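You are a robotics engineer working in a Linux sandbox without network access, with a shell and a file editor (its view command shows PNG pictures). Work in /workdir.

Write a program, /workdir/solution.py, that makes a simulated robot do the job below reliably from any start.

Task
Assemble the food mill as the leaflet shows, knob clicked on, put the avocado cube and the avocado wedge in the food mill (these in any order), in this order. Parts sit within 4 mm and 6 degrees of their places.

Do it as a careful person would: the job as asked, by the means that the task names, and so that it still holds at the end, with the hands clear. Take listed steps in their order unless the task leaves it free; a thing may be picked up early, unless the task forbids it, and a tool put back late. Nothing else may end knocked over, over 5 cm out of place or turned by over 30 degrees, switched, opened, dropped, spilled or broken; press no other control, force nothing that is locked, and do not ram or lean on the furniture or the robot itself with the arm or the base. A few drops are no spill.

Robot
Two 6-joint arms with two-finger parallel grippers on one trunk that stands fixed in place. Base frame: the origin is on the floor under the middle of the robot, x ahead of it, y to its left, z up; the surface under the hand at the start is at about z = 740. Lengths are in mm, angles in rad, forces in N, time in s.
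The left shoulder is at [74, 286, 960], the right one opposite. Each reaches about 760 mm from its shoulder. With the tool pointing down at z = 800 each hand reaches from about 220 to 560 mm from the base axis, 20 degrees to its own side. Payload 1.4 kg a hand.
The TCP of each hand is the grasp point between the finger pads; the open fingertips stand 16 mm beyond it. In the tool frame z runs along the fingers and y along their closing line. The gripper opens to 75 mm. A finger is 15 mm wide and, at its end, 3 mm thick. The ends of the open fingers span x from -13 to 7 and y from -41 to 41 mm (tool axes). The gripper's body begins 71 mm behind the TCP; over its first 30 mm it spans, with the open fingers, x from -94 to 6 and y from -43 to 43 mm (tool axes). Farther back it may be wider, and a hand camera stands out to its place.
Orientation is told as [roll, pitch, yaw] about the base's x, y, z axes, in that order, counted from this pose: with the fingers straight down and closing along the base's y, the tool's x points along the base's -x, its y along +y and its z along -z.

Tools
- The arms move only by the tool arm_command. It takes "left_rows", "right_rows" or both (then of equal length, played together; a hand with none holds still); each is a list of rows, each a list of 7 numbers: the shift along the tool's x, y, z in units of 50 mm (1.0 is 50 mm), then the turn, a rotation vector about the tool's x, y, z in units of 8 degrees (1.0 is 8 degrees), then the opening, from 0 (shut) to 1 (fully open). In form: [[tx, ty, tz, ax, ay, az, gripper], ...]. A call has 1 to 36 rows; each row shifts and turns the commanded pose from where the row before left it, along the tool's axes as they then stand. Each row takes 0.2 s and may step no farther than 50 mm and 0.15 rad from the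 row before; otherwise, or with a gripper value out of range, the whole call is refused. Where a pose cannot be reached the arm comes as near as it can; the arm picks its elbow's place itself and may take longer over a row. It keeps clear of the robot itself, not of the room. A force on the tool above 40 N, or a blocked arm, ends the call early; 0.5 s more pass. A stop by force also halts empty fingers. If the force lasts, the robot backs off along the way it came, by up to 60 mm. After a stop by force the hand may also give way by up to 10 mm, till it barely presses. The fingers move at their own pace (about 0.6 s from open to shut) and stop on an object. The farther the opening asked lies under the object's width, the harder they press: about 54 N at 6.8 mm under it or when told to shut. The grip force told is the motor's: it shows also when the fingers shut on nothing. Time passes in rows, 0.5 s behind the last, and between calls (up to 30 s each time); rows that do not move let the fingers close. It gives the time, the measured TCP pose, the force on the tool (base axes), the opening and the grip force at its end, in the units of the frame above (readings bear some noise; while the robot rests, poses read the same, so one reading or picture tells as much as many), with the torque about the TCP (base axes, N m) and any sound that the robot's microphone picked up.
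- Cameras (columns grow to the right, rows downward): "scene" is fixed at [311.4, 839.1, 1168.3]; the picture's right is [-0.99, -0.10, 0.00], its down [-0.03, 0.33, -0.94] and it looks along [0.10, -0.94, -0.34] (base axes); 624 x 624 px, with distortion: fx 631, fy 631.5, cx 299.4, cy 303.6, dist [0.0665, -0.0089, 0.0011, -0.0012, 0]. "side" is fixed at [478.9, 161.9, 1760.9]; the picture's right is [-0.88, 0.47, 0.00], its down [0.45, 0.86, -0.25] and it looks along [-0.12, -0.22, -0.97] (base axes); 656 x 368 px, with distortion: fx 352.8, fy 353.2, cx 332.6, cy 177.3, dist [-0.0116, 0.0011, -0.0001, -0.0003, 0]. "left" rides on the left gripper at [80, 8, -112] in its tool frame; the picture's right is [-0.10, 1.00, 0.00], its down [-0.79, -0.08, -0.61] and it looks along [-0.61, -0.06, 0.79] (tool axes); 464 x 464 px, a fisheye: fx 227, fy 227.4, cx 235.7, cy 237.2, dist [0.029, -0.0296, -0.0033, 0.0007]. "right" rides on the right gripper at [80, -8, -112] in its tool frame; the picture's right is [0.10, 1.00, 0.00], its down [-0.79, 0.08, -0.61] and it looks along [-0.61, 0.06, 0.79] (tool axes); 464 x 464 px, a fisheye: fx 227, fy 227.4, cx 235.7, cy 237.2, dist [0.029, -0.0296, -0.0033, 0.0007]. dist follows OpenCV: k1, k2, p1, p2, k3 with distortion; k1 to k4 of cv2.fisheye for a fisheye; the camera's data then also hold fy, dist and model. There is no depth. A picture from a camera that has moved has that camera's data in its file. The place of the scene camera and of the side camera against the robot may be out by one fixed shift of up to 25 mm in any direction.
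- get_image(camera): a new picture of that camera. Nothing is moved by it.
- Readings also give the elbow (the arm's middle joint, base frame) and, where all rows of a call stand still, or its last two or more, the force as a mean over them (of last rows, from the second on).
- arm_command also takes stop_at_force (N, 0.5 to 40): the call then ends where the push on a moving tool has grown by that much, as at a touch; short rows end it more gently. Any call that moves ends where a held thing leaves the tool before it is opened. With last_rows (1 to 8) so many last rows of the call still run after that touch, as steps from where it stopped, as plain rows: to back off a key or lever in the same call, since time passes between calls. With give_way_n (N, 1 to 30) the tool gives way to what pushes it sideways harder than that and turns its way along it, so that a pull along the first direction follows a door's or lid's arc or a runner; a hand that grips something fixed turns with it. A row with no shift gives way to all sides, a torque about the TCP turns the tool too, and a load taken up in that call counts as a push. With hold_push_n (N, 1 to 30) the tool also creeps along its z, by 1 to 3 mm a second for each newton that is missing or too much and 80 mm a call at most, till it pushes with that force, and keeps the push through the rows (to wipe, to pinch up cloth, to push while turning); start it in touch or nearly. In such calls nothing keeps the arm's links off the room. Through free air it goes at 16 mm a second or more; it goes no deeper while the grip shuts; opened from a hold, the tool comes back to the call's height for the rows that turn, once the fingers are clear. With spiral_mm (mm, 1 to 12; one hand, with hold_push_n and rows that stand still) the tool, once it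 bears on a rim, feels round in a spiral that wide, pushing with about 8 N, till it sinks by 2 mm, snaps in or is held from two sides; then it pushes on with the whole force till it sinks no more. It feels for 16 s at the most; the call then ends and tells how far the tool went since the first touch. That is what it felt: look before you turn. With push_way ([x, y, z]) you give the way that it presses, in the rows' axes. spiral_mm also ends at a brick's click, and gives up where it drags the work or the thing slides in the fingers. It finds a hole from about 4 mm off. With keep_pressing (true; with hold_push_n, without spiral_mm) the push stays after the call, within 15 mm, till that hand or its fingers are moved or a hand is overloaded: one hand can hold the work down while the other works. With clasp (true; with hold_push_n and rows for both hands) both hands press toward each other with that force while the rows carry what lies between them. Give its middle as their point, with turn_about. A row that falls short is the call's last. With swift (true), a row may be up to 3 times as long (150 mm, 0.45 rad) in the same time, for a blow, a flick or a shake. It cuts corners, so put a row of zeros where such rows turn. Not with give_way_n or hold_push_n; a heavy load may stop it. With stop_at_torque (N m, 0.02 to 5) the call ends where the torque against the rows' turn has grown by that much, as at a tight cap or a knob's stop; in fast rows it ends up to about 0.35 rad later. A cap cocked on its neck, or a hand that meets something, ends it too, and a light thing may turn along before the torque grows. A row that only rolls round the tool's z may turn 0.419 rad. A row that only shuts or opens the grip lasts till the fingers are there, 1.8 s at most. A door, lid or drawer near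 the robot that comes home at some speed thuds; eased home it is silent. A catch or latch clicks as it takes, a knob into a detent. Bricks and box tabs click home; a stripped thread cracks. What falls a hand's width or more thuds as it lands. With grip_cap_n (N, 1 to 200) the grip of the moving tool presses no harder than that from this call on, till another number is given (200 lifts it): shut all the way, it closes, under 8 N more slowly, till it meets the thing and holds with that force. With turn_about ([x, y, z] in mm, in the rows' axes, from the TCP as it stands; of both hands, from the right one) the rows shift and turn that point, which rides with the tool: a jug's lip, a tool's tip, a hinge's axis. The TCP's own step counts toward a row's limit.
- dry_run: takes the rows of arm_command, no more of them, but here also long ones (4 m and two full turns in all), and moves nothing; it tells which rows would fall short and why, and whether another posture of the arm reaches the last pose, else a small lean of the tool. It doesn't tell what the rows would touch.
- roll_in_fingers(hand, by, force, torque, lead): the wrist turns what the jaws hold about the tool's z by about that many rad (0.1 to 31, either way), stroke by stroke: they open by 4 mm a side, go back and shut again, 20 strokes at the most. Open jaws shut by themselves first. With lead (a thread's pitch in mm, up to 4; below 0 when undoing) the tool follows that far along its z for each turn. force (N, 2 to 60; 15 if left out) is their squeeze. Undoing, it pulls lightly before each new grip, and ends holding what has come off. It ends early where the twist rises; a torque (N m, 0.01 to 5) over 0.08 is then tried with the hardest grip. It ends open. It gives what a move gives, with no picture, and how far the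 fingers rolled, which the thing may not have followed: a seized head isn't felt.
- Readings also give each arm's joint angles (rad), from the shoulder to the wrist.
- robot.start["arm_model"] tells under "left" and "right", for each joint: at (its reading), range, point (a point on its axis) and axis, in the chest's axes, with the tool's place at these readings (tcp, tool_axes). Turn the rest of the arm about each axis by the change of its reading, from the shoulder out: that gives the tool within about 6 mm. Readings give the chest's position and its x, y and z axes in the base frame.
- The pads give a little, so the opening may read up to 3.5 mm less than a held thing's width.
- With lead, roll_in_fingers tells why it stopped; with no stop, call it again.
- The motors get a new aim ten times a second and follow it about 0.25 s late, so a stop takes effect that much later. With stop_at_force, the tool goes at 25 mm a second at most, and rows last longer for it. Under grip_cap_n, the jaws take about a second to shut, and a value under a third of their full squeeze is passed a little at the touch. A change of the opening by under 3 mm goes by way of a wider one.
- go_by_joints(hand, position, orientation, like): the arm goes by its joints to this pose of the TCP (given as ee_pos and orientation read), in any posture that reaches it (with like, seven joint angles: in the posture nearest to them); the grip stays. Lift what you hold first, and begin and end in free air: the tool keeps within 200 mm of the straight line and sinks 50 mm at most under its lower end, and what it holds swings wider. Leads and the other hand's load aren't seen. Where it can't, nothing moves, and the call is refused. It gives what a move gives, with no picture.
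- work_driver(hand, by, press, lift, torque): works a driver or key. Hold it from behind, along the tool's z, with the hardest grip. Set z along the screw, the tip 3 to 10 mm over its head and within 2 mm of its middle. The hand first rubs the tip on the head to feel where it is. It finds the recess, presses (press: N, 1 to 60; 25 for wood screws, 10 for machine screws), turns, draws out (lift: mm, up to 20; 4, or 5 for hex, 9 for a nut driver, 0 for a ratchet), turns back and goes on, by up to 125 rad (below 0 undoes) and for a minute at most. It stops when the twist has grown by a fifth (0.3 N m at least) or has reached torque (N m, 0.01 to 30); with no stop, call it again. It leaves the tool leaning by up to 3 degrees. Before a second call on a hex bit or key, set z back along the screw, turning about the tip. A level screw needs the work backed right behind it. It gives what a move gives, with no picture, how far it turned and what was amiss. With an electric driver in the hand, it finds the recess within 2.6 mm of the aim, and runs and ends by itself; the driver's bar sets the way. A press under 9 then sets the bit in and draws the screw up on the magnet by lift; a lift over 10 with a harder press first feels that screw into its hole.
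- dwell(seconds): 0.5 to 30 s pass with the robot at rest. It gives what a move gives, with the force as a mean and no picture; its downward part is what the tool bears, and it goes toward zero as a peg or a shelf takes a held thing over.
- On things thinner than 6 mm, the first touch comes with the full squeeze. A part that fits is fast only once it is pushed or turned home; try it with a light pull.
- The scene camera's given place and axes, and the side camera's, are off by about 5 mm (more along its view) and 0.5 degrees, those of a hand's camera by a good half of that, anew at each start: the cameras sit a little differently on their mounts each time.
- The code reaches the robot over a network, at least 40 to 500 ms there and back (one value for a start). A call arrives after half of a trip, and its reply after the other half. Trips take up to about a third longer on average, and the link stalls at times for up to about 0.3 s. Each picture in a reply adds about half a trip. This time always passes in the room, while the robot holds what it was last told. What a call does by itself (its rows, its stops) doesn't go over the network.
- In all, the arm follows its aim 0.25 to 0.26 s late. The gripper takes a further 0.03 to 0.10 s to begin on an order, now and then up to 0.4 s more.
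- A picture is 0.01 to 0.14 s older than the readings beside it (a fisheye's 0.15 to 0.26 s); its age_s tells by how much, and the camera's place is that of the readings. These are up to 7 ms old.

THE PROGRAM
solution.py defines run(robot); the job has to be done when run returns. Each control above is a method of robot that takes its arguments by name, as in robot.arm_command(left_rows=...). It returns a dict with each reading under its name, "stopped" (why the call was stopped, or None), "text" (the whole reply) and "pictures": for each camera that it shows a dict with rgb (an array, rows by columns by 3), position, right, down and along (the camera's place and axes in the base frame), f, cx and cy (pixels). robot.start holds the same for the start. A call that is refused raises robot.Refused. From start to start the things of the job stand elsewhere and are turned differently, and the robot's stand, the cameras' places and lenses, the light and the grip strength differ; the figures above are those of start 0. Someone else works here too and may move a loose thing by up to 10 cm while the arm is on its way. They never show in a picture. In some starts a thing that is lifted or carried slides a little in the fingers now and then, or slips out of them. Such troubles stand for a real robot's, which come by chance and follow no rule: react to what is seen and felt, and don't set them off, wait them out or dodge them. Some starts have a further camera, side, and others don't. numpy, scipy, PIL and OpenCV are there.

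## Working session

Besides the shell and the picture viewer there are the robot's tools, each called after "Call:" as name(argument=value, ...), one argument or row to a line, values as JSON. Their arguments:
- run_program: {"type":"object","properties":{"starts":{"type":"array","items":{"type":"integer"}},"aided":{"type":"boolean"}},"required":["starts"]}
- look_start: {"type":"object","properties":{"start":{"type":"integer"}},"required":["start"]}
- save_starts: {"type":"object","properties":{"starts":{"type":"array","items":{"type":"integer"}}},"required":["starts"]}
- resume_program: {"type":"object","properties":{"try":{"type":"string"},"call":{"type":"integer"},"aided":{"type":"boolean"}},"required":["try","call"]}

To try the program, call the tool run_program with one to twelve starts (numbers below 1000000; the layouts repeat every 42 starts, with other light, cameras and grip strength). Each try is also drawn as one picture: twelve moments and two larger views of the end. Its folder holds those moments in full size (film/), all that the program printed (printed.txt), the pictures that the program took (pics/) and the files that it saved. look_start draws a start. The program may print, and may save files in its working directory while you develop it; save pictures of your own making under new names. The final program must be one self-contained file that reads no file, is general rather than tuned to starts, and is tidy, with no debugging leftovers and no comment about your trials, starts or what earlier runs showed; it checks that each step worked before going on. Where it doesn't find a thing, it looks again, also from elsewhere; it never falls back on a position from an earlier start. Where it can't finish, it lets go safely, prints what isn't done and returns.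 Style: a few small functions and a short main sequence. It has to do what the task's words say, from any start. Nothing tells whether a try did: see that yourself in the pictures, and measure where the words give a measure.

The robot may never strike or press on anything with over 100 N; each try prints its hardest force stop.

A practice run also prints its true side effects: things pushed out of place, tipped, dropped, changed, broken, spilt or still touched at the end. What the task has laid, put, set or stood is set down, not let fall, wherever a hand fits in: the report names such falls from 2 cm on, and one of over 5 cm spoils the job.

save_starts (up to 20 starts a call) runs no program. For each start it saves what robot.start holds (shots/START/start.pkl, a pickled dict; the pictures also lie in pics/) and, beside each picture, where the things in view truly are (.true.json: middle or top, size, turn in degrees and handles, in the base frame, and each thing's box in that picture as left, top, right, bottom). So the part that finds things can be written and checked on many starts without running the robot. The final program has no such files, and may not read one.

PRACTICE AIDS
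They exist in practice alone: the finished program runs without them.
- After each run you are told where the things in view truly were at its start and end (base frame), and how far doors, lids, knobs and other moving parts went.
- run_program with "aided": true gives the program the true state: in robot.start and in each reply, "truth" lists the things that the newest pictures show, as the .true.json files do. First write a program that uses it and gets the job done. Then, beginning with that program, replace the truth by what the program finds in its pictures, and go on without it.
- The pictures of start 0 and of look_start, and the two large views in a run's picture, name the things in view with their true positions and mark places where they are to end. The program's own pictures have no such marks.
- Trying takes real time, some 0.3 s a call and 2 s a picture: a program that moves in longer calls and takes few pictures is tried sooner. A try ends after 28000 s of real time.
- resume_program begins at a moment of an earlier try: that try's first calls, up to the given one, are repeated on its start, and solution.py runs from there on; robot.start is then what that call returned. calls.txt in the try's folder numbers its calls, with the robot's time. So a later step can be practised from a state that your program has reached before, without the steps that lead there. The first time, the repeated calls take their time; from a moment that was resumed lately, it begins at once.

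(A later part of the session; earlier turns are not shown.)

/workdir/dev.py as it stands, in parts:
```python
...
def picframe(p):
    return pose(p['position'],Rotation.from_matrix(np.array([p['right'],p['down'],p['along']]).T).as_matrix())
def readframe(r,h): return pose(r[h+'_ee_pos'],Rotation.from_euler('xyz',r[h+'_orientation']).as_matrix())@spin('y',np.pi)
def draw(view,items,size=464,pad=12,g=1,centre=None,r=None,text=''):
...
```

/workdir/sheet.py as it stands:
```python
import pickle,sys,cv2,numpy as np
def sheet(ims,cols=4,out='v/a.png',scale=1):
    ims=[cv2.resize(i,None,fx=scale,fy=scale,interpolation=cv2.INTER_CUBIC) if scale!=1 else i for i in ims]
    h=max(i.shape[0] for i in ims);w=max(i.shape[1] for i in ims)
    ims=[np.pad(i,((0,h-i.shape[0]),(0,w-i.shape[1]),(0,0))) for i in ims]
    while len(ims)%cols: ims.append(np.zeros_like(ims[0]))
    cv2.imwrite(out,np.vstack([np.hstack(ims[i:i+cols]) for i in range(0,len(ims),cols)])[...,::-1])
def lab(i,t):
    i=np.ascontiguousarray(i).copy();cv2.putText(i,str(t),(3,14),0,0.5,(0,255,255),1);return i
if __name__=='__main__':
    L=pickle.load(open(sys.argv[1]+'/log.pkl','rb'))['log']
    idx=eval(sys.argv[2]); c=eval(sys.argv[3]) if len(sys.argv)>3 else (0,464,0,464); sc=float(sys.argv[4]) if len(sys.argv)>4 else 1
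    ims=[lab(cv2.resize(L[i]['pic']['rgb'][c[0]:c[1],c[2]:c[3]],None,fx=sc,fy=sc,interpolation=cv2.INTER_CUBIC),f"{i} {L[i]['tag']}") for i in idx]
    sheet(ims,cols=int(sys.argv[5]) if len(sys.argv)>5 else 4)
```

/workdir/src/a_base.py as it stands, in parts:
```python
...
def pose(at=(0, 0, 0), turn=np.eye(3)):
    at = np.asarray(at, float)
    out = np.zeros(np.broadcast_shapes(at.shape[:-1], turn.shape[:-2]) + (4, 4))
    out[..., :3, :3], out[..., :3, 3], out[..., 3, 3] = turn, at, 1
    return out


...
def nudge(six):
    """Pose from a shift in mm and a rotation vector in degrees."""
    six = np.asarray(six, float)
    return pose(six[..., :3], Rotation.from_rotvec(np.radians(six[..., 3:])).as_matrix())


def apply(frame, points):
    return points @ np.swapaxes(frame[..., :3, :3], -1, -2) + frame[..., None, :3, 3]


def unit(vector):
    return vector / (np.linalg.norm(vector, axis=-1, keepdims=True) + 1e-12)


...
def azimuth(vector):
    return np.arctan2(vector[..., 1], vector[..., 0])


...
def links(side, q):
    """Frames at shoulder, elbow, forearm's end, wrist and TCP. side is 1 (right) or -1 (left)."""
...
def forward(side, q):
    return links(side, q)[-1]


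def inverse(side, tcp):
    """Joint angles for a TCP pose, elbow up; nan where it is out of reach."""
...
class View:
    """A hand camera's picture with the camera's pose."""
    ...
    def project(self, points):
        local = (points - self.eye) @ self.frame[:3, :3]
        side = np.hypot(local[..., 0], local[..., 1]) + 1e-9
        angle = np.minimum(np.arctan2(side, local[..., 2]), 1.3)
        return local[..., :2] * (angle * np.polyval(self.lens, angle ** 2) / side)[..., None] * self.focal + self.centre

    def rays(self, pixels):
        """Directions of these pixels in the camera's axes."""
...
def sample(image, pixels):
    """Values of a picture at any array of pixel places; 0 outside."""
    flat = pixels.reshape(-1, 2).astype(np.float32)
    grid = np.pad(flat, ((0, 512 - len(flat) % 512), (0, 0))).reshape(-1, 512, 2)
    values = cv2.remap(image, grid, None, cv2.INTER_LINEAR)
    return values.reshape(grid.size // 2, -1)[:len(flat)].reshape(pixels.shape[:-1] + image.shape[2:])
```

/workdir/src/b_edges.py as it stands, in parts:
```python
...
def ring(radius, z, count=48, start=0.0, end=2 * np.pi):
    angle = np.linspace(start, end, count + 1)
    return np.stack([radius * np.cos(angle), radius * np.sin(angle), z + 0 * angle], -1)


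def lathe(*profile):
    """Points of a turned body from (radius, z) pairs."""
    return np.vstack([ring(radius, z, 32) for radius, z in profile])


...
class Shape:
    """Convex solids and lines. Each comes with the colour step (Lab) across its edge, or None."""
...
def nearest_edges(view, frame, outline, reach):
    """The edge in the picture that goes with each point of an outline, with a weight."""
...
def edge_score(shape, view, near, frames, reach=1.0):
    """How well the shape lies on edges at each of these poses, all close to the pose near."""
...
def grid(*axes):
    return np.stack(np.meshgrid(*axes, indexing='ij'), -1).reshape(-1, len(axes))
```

View /workdir/v/a.png

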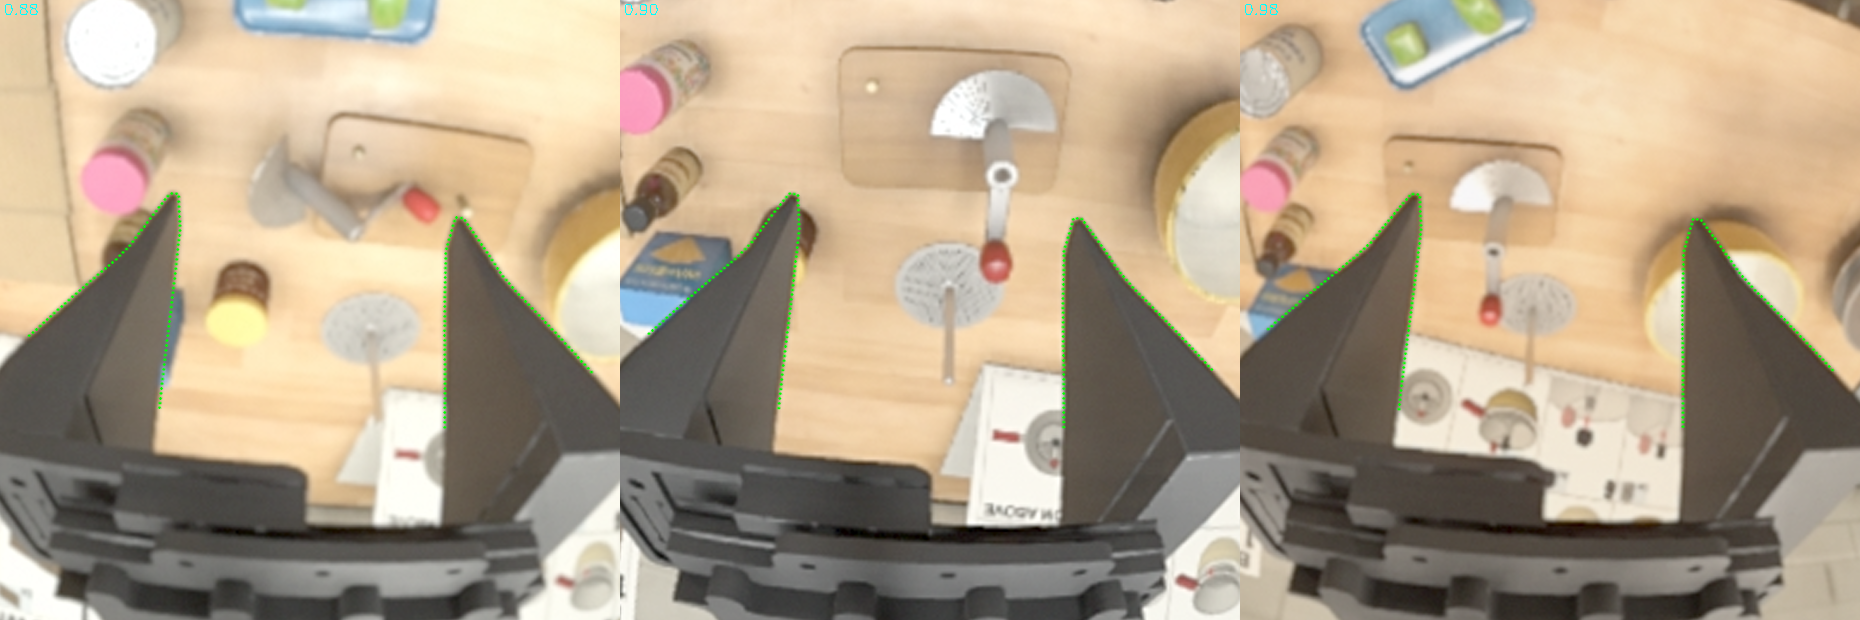

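```bash
cd /workdir; cat > src/c_hand.py <<'E'
# ---------------------------------------------------------------- the hand's shape, in the tool frame

FINGER = np.array([  # z, x of the back, thickness; the front is at x = 7
    [14.4, -4.3, 2.3], [12, -6.4, 2.8], [8, -10.1, 3.5], [4, -13.8, 4.2], [0, -16.7, 4.95], [-4, -19.7, 5.6],
    [-10, -23.4, 6.6], [-16, -27.2, 8.6], [-26, -33.7, 12.85], [-34, -42, 16.2], [-42, -53, 19.5],
    [-52, -72, 22.5], [-60, -92, 24], [-70, -92, 24]])


def finger_outline(width):
    z, back, thick = FINGER.T
    outer = np.c_[7 + 0 * z, width / 2 + thick, z][:11]
    inner = np.c_[back, width / 2 + 0 * z, z][:9]
    line = np.vstack([outer[::-1], [7, width / 2, z[0]], inner])
    return Shape(lines=[(line[::-1], LIGHTER), (line * [1, -1, 1], LIGHTER)])


def hand_solids(width):
    """Convex pieces: slices of both fingers, then the slide, the body and the wrist."""
    cuts = [box([back, width / 2, z], [7, width / 2 + thick, z]) for z, back, thick in FINGER]
    slices = [np.vstack(pair) * [1, side, 1] for pair in zip(cuts, cuts[1:]) for side in (1, -1)]
    return slices + [box([-92, -width / 2 - 24, -72], [7, width / 2 + 24, -62]),
                     box([-94, -45, -100], [6, 45, -70]), lathe((31, -95), (31, -200)) - [HAND[0], 0, 0]]


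def mask_hand(view, tool, width):
    """Mark the hand itself, and the black corners, as not usable."""
    hidden = np.ones(view.clear.shape, np.uint8)
    cv2.circle(hidden, tuple(view.centre.astype(int)), 240, 0, -1)
    for solid in hand_solids(width):
        hull = cv2.convexHull(view.project(apply(tool, solid)).astype(np.float32))
        cv2.fillConvexPoly(hidden, np.round(hull).astype(np.int32), 1)
    view.clear = 1 - cv2.dilate(hidden, np.ones((4, 4)), borderValue=1, borderType=cv2.BORDER_CONSTANT).astype(np.float32)


def find_mount(pictures, stated):
    """The camera's true pose on the hand, from where the open fingers show in these pictures."""
    views = [View(picture, np.eye(4)) for picture in pictures]
    shape, tries = finger_outline(75), grid(*[np.arange(-7.5, 8, 1.5)] * 2, np.arange(-12, 13, 1.5), [0], [0], [0])
    rough = stated @ nudge(tries[edge_score(shape, views[0], inv(stated), inv(stated @ nudge(tries))).argmax()])
    x, _ = fit(shape, views, lambda x, view: inv(rough @ nudge(x)), [3, 3, 3, 0.1, 0.1, 0.1])
    return rough @ nudge(x)
E
cat > src/d_map.py <<'E'
# ---------------------------------------------------------------- self-calibration from matched features

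PLAY = np.radians([0.2, 0.15, 0.15, 0.2, 0.25, 0.25])


def add_features(view):
    grey = cv2.cvtColor(view.rgb, cv2.COLOR_RGB2GRAY)
    sift = cv2.SIFT_create(contrastThreshold=0.012, edgeThreshold=8, enable_precise_upscale=True)
    keys, codes = sift.detectAndCompute(grey, cv2.erode(view.clear.astype(np.uint8), np.ones((9, 9))))
    small = [i for i, key in enumerate(keys) if key.size < 9]
    view.spots = view.rays(np.array([keys[i].pt for i in small]).reshape(-1, 2))
    view.codes = np.sqrt(codes[small] / codes[small].sum(1, keepdims=True)) if small else np.zeros((0, 128))


def skew(frames_a, rays_a, frames_b, rays_b):
    """How far (px) two rays are from meeting."""
    a = (frames_a[..., :3, :3] @ rays_a[..., None])[..., 0]
    b = (frames_b[..., :3, :3] @ rays_b[..., None])[..., 0]
    base = frames_b[..., :3, 3] - frames_a[..., :3, 3]
    cross_a, cross_b = np.cross(base, a), np.cross(base, b)
    return 227 * np.sum(cross_a * b, -1) / np.sqrt(np.sum(cross_a ** 2 + cross_b ** 2, -1) + 1)


def match(a, b, limit):
    """Rays of the features that two views share."""
    if min(len(a.codes), len(b.codes)) < 3:
        return np.zeros((0, 3)), np.zeros((0, 3))
    likeness = a.codes @ b.codes.T
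    best, rows = likeness.argmax(1), np.arange(len(likeness))
    second, first = np.partition(likeness, -2, axis=1)[:, -2:].T
    good = (likeness.argmax(0)[best] == rows) & (1 - first < 0.56 * (1 - second))
    good &= np.abs(skew(a.frame, a.spots, b.frame, b.spots[best])) < limit
    return a.spots[good], b.spots[best[good]]


class Atlas:
    """All pictures so far. Their shared features tell how far each joint is from its reading."""

    def __init__(self):
        self.views, self.pairs = [], []

    def add(self, view, limit):
        add_features(view)
        gaps = [np.linalg.norm(old.eye - view.eye) for old in self.views]
        unlike = [gap + 200 * np.linalg.norm(old.frame[:3, :3] - view.frame[:3, :3]) + 1000 * (gap < 30)
                  for old, gap in zip(self.views, gaps)]
        for i in np.argsort(unlike)[:8]:
            if gaps[i] >= 30:
                self.pairs.append((i, len(self.views), *match(self.views[i], view, limit)))
        self.views.append(view)

    def adjust(self, widths, first=0):
        """Solve for the joint errors of the views from first on; widths (px) damp false matches."""
        pairs = [pair for pair in self.pairs if pair[1] >= first and len(pair[2])]
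        free, steps = self.views[first:], np.vstack([np.zeros(6), 1e-4 * np.eye(6)])
        for width in widths:
            error = np.array([view.error for view in free])
            stiff, pull = self.expectation(free, first == 0)
            for i, j, rays_i, rays_j in pairs:
                a, b = (self.views[k].camera(self.views[k].error + steps)[:, None] for k in (i, j))
                miss = skew(a[0], rays_i, b[0], rays_j)
                slope = 1e4 * (np.vstack([skew(a[1:], rays_i, b[0], rays_j), skew(a[0], rays_i, b[1:], rays_j)]) - miss)
                slots = (6 * (np.array([[i], [j]]) - first) + np.arange(6)).ravel()
                slope, slots = slope[slots >= 0], slots[slots >= 0]
                trust = 4 / (1 + (miss / width) ** 2) ** 2 / max(1, width ** 2)
                stiff[np.ix_(slots, slots)] += slope * trust @ slope.T
                pull[slots] += slope @ (trust * miss)
            for view, value in zip(free, error - np.linalg.solve(stiff, pull).reshape(-1, 6)):
                view.error, view.frame = value, view.camera(value)

    @staticmethod
    def expectation(views, learn):
        """Joint errors lie near each arm's offsets, or near each other while those are being learnt."""
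        same = np.array([[a.arm is b.arm for b in views] for a in views])
        cover = np.kron(np.eye(len(views)), np.diag(PLAY ** 2)) + learn * np.kron(same, np.radians(3) ** 2 * np.eye(6))
        stiff = inv(cover)
        return stiff, stiff @ np.ravel([view.error - (not learn) * view.arm.offset for view in views])
E
cat > offl.py <<'E'
from dev import *
class FArm: pass
def load(run,cams=('left','right')):
    D=pickle.load(open(f'runs/{run}/log.pkl','rb'));st=D['start'];arms={}
    for h,side in (('left',-1),('right',1)):
        a=FArm();a.side=side;a.stated=inv(readframe(st,h))@picframe(st['pictures'][h]);a.offset=np.zeros(6)
        a.mount=find_mount([l['pic'] for l in D['log'] if l['cam']==h and l['read'][h+'_width']>74][:4],a.stated);arms[h]=a
        print(h,(inv(a.stated)@a.mount)[:3,3])
    at=Atlas();V={}
    for i,l in enumerate(D['log']):
        h=l['cam']
        if h not in cams: continue
        a=arms[h];q=inverse(a.side,picframe(l['pic'])@inv(a.stated))
        v=View(l['pic'],forward(a.side,q)@a.mount);v.arm=a;v.q=q;v.error=np.zeros(6);v.camera=lambda e,a=a,q=q:forward(a.side,q+e)@a.mount
        v.tag=l['tag'];v.width=l['read'][h+'_width'];v.truth={t['name']:t for t in l['truth'] or []};v.pic=l['pic']
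        mask_hand(v,v.frame@inv(a.mount),v.width);at.add(v,30);V[i]=v
    t=time.time();at.adjust([8,4,2,1,.7,.5,.5]);print('adjust',time.time()-t)
    return at,V,arms
if __name__=='__main__':
  for run in ('005_start2','006_start4'):
    at,V,arms=load(run)
    r=np.concatenate([skew(at.views[i].frame,a,at.views[j].frame,b) for i,j,a,b in at.pairs]);print(len(r),np.median(abs(r)))
    for h,a in arms.items():
        vs=[v for v in at.views if v.arm is a];E=np.degrees([v.error for v in vs]);print(h,E.mean(0),E.std(0))
        F=links(a.side,np.array([v.q for v in vs]));rad=[np.hypot(f[:,0,3]-60,f[:,1,3]+300*a.side) for f in F]
        for j,lever in ((1,rad[3]-20),(2,rad[3]-rad[1]),(3,rad[3]-rad[2])):
            c=np.polyfit(lever/100,E[:,j],1);print('  joint',j,c,np.std(E[:,j]-np.polyval(c,lever/100)))
    for i,v in V.items():
        if v.tag[0]=='g' and v.arm.side==1 and i<41:
            x,q=fit(finger_outline(v.width),[View(v.pic,np.eye(4))],lambda x,_:inv(v.arm.mount@nudge(x)),[3,3,3,.1,.1,.1]);print(v.width,x,q)
    pickle.dump({i:v.frame for i,v in V.items()},open(f'runs/{run}/frames.pkl','wb'))
E
python3 offl.py
```

```text
left [3.43 2.91 1.28]
right [-0.58  2.16  4.07]
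adjust 1.0168685913085938
7611 0.17042572788930585
left [-1.25  0.5   1.36 -2.93 -2.52  1.03] [0.1  0.2  0.12 0.11 0.18 0.07]
  joint 1 [0.07 0.24] 0.18966471835043888
  joint 2 [0.1  1.13] 0.11609085027267518
  joint 3 [-0.1  -2.92] 0.10848872684572133
right [ 1.04  0.66  0.12 -2.86  2.06 -4.07] [0.09 0.07 0.07 0.1  0.09 0.08]
  joint 1 [0.07 0.43] 0.04298715594160927
  joint 2 [ 0.07 -0.05] 0.06397785549814723
  joint 3 [ 0.24 -2.88] 0.09073652461251235
38.1 [ 0.1  -0.45  1.69  0.01  0.    0.01] 0.9289205653391249
0.0 [ 0.1  -1.02 -1.62  0.01  0.    0.  ] 0.4585259121447781
75.1 [ 0.02  0.01 -0.17 -0.   -0.01 -0.02] 0.9737926246287957
left [ 2.58 -0.04  8.09]
right [-0.18  1.32 -2.95]
adjust 1.58168363571167
7997 0.1915546008133781
left [ 1.74  0.41 -0.25 -2.35  0.59  1.  ] [0.05 0.06 0.06 0.05 0.1  0.07]
  joint 1 [0.09 0.13] 0.050824742347568994
  joint 2 [ 0.39 -1.33] 0.047712640005887395
  joint 3 [ 0.19 -2.4 ] 0.04647118777489078
right [-2.81  1.45 -0.03  2.08 -2.5  -1.92] [0.13 0.27 0.22 0.28 0.1  0.1 ]
  joint 1 [0.17 0.74] 0.24972069272524244
  joint 2 [ 0.16 -0.44] 0.22087320571550514
  joint 3 [0.18 2.05] 0.27536795136232867
75.1 [ 0.   -0.02 -0.2  -0.02  0.   -0.01] 0.9860763565885592
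22.4 [ 0.13 -0.53  4.11  0.   -0.01 -0.  ] 0.8948663932619628
75.0 [-0.02 -0.05  0.03 -0.02  0.   -0.01] 0.9762986510472559
22.1 [ 0.1  -0.36  2.25  0.   -0.01 -0.01] 0.8481760363307472
```

```bash
cd /workdir; cat > t6.py <<'E'
from offl import *
ims=[]
for run,ids in (('005_start2',(4,2,3)),('006_start4',(31,34,37,40))):
    at,V,arms=load(run)
    for i in ids:
        v=View(V[i].pic,np.eye(4));w=V[i].width;m=V[i].arm.mount
        if w>74:w=75
        out=[]
        for k,(l,st) in enumerate(finger_outline(w).lines):
          for zr in ((0,16),(-45,-15)):
            sh=Shape(lines=[(l[(l[:,2]>=zr[0])&(l[:,2]<=zr[1])&((l[:,0]==7)|(zr[0]==0))],st)])
            x,q=fit(sh,[v],lambda x,_:inv(m)@pose([0,x[0],x[1]]),[3,3 if zr[0]==0 else .01]);out+=[*x]
        print(run,w,np.array(out))
        if i in(2,3,34): ims.append(draw(v,[(finger_outline(w),inv(m))],620,g=.6))
    if run[2]=='6':
        for i,k in ((29,31),(32,34)):
            T=V[k].frame@inv(V[k].arm.mount)
            G=np.stack(np.broadcast_arrays(np.arange(30,-125,-.25)[None],V[k].width/2+2,np.arange(25,-130,-.25)[:,None]),-1)
            im=sample(V[i].rgb,V[i].project(apply(T,G.reshape(-1,3))).reshape(620,620,2));im=(255*(im/255.)**.6).astype(np.uint8)
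            for z,b,t in FINGER:
                for x in (7,b): cv2.circle(im,(int((30-x)*4),int((25-z)*4)),2,(0,255,0),-1)
            ims.append(im)
        T=V[31].frame@inv(V[31].arm.mount)
        ims.append(draw(V[29],[(Shape([(s,None) for s in hand_solids(75)]),T)],620,g=.6))
sheet(ims,3)
E
python3 t6.py
```

```text
left [3.43 2.91 1.28]
right [-0.58  2.16  4.07]
adjust 1.2527499198913574
005_start2 75 [ 0.11  0.17 -0.04 -0.    0.06  0.03 -0.03  0.  ]
005_start2 38.1 [ 0.04 -0.05 -0.1   0.   -0.22 -0.49 -0.07  0.  ]
005_start2 0.0 [-0.99  0.25 -1.08 -0.    0.76  0.18  0.78 -0.  ]
left [ 2.58 -0.04  8.09]
right [-0.18  1.32 -2.95]
adjust 1.7541062831878662
006_start4 75 [ 0.02 -0.04 -0.03  0.    0.03  0.3   0.06  0.  ]
006_start4 22.4 [ 0.29  0.19  0.15  0.   -0.39 -0.   -0.33  0.  ]
006_start4 75 [0.07 0.08 0.01 0.   0.03 0.26 0.07 0.  ]
006_start4 22.1 [ 0.09  0.17 -0.04  0.   -0.14  0.08 -0.14  0.  ]
```

View /workdir/v/a.png

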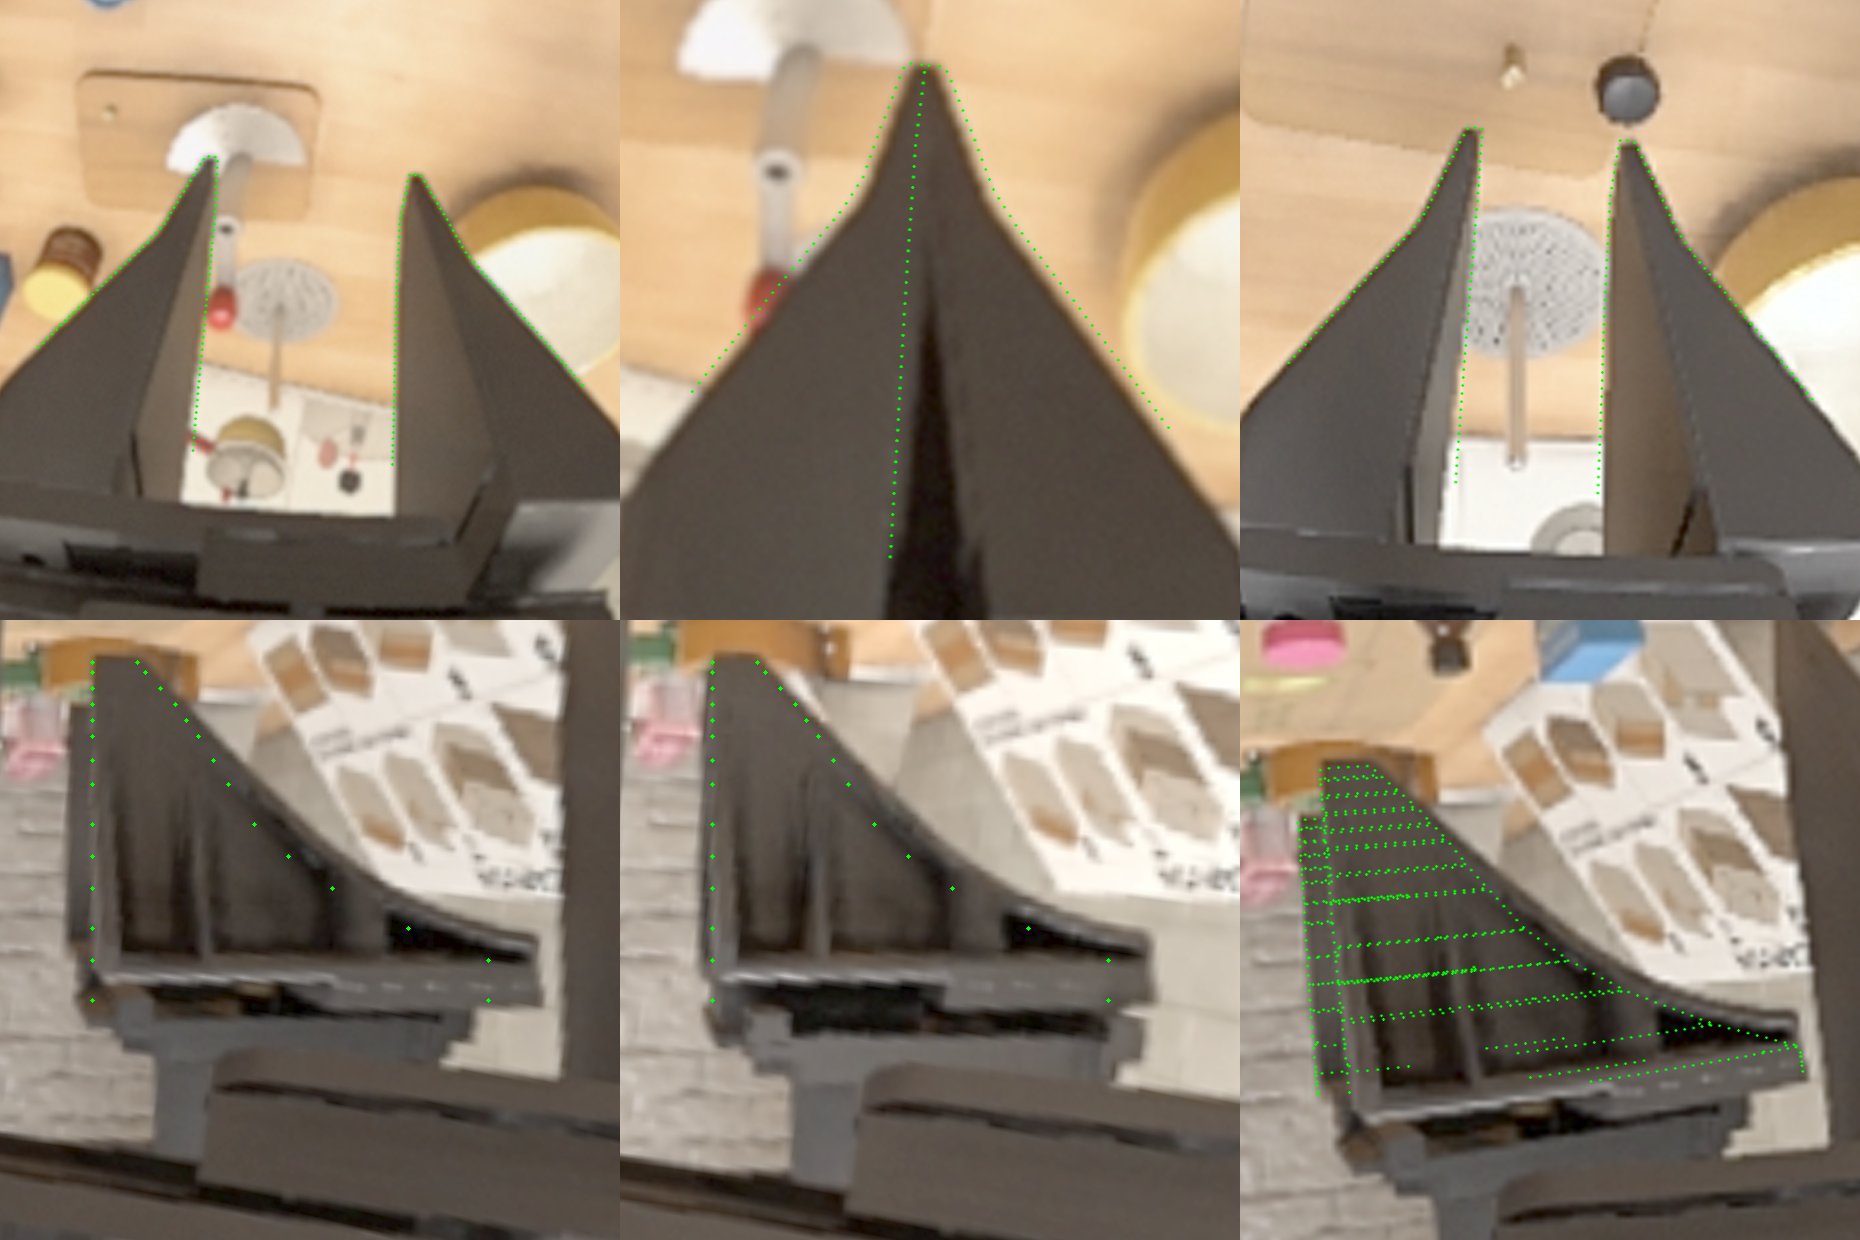

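```bash
cd /workdir; python3 - <<'E'
s=open('src/c_hand.py').read()
a=s.index('FINGER = ');b=s.index('def hand_solids')
s=s[:a]+'''FINGER = np.array([  # z, x of the back, thickness; the front is at x = 7
    [15, -6, 2.5], [8, -12.5, 3.5], [0, -20, 5], [-10, -28, 6.6], [-16, -33, 8.6], [-26, -43, 12.9],
    [-34, -53, 16.2], [-42, -66, 19.5], [-50, -85, 22], [-54, -94, 23], [-70, -94, 24]])
FINGER_EDGE = np.array([  # the open finger's outline as the hand's own camera sees it
    [7, 57.0, -42], [7, 53.7, -34], [7, 49.95, -25], [7, 46.1, -16], [7, 44.15, -10], [7, 42.45, 0], [7, 41.0, 8],
    [7, 39.8, 14.4], [7, 37.5, 14.4], [-4.3, 37.5, 14.4], [-6.4, 37.5, 12], [-13.8, 37.5, 4], [-19.7, 37.5, -4],
    [-25.9, 37.5, -14], [-33.7, 37.5, -26]])
OPEN_FINGERS = Shape(lines=[(FINGER_EDGE[::-1], LIGHTER), (FINGER_EDGE * [1, -1, 1], LIGHTER)])


'''+s[b:]
s=s.replace("shape, tries = finger_outline(75), grid(","tries = grid(").replace("edge_score(shape,","edge_score(OPEN_FINGERS,").replace("fit(shape,","fit(OPEN_FINGERS,")
open('src/c_hand.py','w').write(s)
s=open('offl.py').read()
s=s[:s.index("if __name__")]
s=s.replace("        print(h,(inv(a.stated)@a.mount)[:3,3])\n","").replace(";print('adjust',time.time()-t)","")
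open('offl.py','w').write(s)
E
cat > geo.py <<'E'
from offl import *
def geofit(curves,t,views,sig,reaches=(3,2,1.5,1.5,1)):
    # curves(t,view)-> list of (polyline in world, step) with fixed vertex counts
    t=np.array(t,float);t0=t.copy();sig=np.array(sig,float)
    for reach in reaches:
        O=[]
        for v in views:
            C=curves(t,v);P=np.vstack([(c[1:]+c[:-1])/2 for c,_ in C]);D=unit(np.vstack([c[1:]-c[:-1] for c,_ in C]));S=np.vstack([np.tile(np.zeros(3) if s is None else s,(len(c)-1,1)) for c,s in C])
            e,n,w,off=nearest_edges(v,np.eye(4),(P,D,S),reach);O.append((v,e,n,w*(sample(v.clear,e)>.5)))
        r=lambda t:np.concatenate([((v.project(np.vstack([(c[1:]+c[:-1])/2 for c,_ in curves(t,v)]))-e)*n).sum(1) for v,e,n,w in O])
        w=np.concatenate([o[3] for o in O]);r0=r(t);J=np.stack([(r(t+.01*z)-r0)/.01 for z in np.eye(len(t))],1);d=np.zeros(len(t))
        for wd in (reach,reach/2,reach/3):
            ww=w/(1+((r0+J@d)/wd)**2)**2;H=J.T*ww@J+np.diag(sig**-2);d=-np.linalg.solve(H,J.T@(ww*r0)+(t-t0)/sig**2)
        t+=d
    return t,np.sqrt(np.diag(inv(H)))
def sides(v,F,r0,z0,r1,z1,n=20):
    e=apply(inv(F),v.eye[None])[0];a=np.arctan2(e[1],e[0]);d=np.hypot(e[0],e[1]);k=(r1-r0)/(z1-z0)
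    b=np.arccos(np.clip((r0+k*(e[2]-z0))/d,-1,1))
    return [(apply(F,np.linspace([r0*np.cos(a+s*b),r0*np.sin(a+s*b),z0],[r1*np.cos(a+s*b),r1*np.sin(a+s*b),z1],n)),None) for s in (1,-1)]
def show(curves,t,views,size=620,g=1,pad=10):
    return [draw(v,[(np.vstack([c for c,_ in curves(t,v)]),np.eye(4))],size,pad=pad,g=g) for v in views]
def triang(obs):
    A=np.zeros((3,3));b=np.zeros(3)
    for v,uv in obs:
        d=v.frame[:3,:3]@v.rays(np.array(uv,float));M=np.eye(3)-np.outer(d,d);A+=M;b+=M@v.eye
    return np.linalg.solve(A,b)
E
cat > t7.py <<'E'
from geo import *
at,V,arms=load('005_start2')
def hop(t,v):
    c=np.array([t[0],t[1],0])
    a=azimuth(v.eye-c)
    return [(c+ring(t[2],t[3],80),None),(c+ring(t[4],t[3],80),None),(c+ring(t[5],t[6],60,a-1.6,a+1.6),None)]+([(c+ring(t[7],t[8],50),None),(c+ring(t[9],t[8],50),None)] if v.eye[2]>960 else [])
vs=[V[i] for i in (23,24,25,26,27,28)]
t=[444,213,73,808,69,76,778,46,743,39.5]
t,s=geofit(hop,t,vs,[5,5,2,3,2,.3,10,2,5,2],(6,4,3,2,2,1.5,1));print(t,s)
ims=show(hop,t,[vs[i] for i in (1,2,4,5)],pad=25)
def bas(t,v):
    c=np.array([t[0],t[1],0]);return [(c+ring(t[2],t[3],80),None),(c+ring(t[4],t[5],80),None)]
vs=[V[i] for i in (1,11,23,29,30,31)]
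t,s=geofit(bas,[491,20,72,811,68,811],vs,[5,5,2,3,2,3],(5,3,2,2,1.5,1));print(t,s)
ims+=show(bas,t,[vs[4],vs[5]],pad=25)
sheet(ims,3)
E
python3 t7.py
```

```text
[447.02 212.36  76.02 798.05  71.6   76.06 770.01  45.57 734.07  39.85] [0.11 0.1  0.11 0.14 0.12 0.14 0.25 0.22 0.5  0.16]
[492.25  19.18  69.72 804.32  68.11 804.19] [0.25 0.24 0.24 0.28 0.2  0.31]
```

View /workdir/v/a.png

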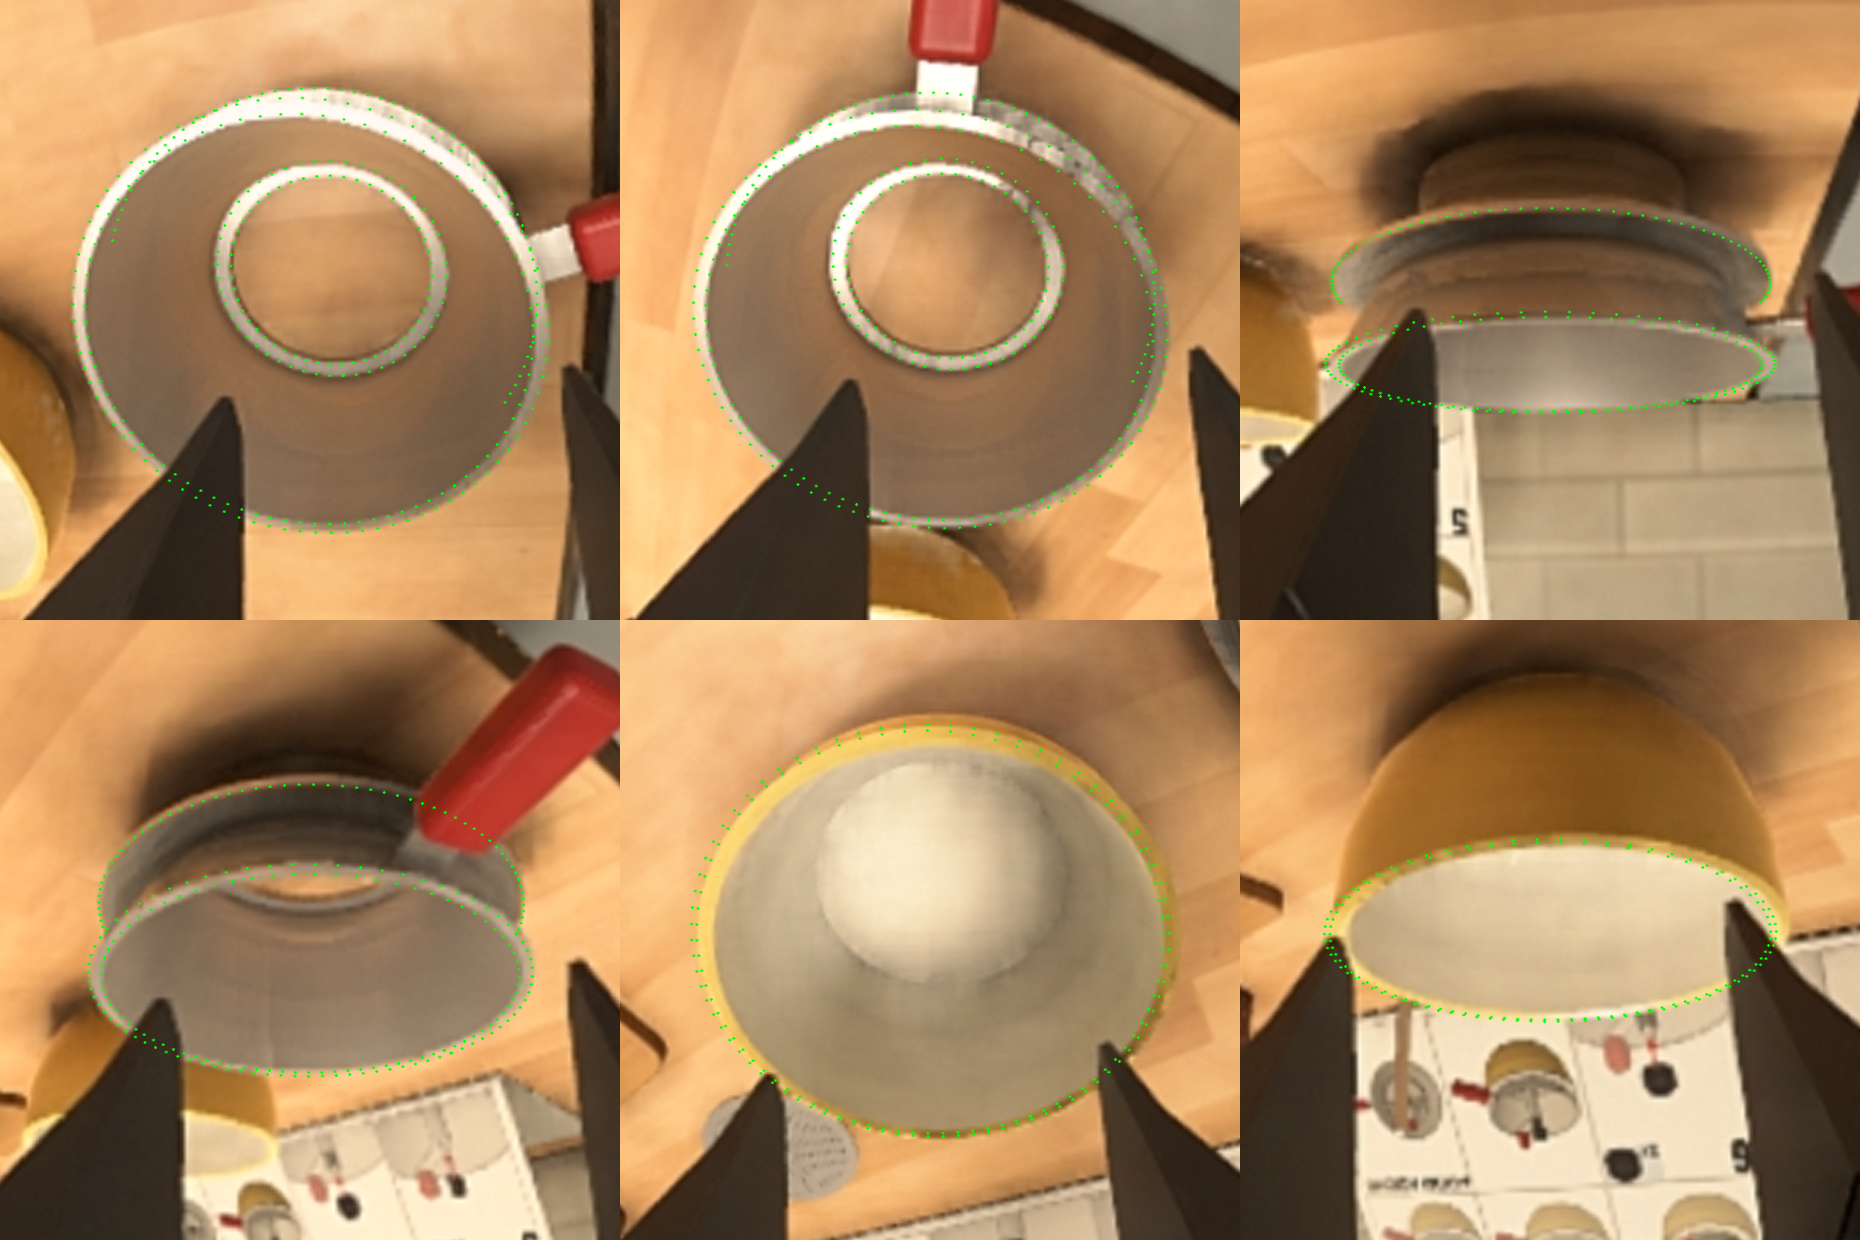

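```bash
cd /workdir; cat > t8.py <<'E'
from geo import *
ims=[]
for run in ('005_start2','006_start4'):
    at,V,arms=load(run)
    P=[]
    for i,j,ra,rb in at.pairs:
        if not len(ra):continue
        A,B=at.views[i],at.views[j];a=ra@A.frame[:3,:3].T;b=rb@B.frame[:3,:3].T;t=B.eye-A.eye;n=np.cross(a,b)
        X=A.eye+a*((np.cross(t,b)*n).sum(1)/(n*n).sum(1))[:,None]
        ok=(abs(skew(A.frame,ra,B.frame,rb))<.7)&(np.linalg.norm(n,axis=1)>.25)&(abs(X[:,2]-740)<25)&(X[:,0]>200)&(X[:,0]<700)&(abs(X[:,1])<500)
        P.append(np.c_[X,sample(cv2.blur(A.lab,(5,5)),A.project(X))][ok])
    P=np.vstack(P);print(len(P))
    im=np.full((500,1000,3),255,np.uint8)
    for p in P:
        c=cv2.applyColorMap(np.uint8([[np.clip((p[2]-720)*8,0,255)]]),cv2.COLORMAP_JET)[0,0,::-1]
        cv2.circle(im,(int(500-p[1]),int(700-p[0])),3,tuple(map(int,c)),-1)
    ims.append(im);print(np.histogram(P[:,2],np.arange(720,760,1))[0])
    w=(P[:,3]>50)&(P[:,5]>22)&(P[:,4]>3);print(np.histogram(P[w,2],np.arange(720,760,1))[0])
sheet(ims,2)
E
python3 t8.py
```

```text
326
[ 0  1  0  0  1  2  4 10  6  5 13 21 34 44 10  4  3  5  1  5  6  5 12 11  6  9  4  3  1  4  3  5 11  4  2  6 25 11  2]
[ 0  1  0  0  1  2  4  7  5  5 13 21 33 42  6  0  0  0  0  1  0  2  7  7  5  5  3  0  0  1  3  0  3  2  2  1  6  0  0]
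472
[ 0  2  1  2  2  8  8  7 11 12  9 14 32 24 34 23 21 13 13  7 12  9 10 12 25 19 20  3  3  4  6 31 15 10  5  1  4  6  4]
[ 0  2  1  2  2  7  8  6 10 12  9 14 27 23 28 19 17  8  9  6  8  3  4  7 16 10  9  1  0  1  2 22  8  2  1  0  1  0  1]
```

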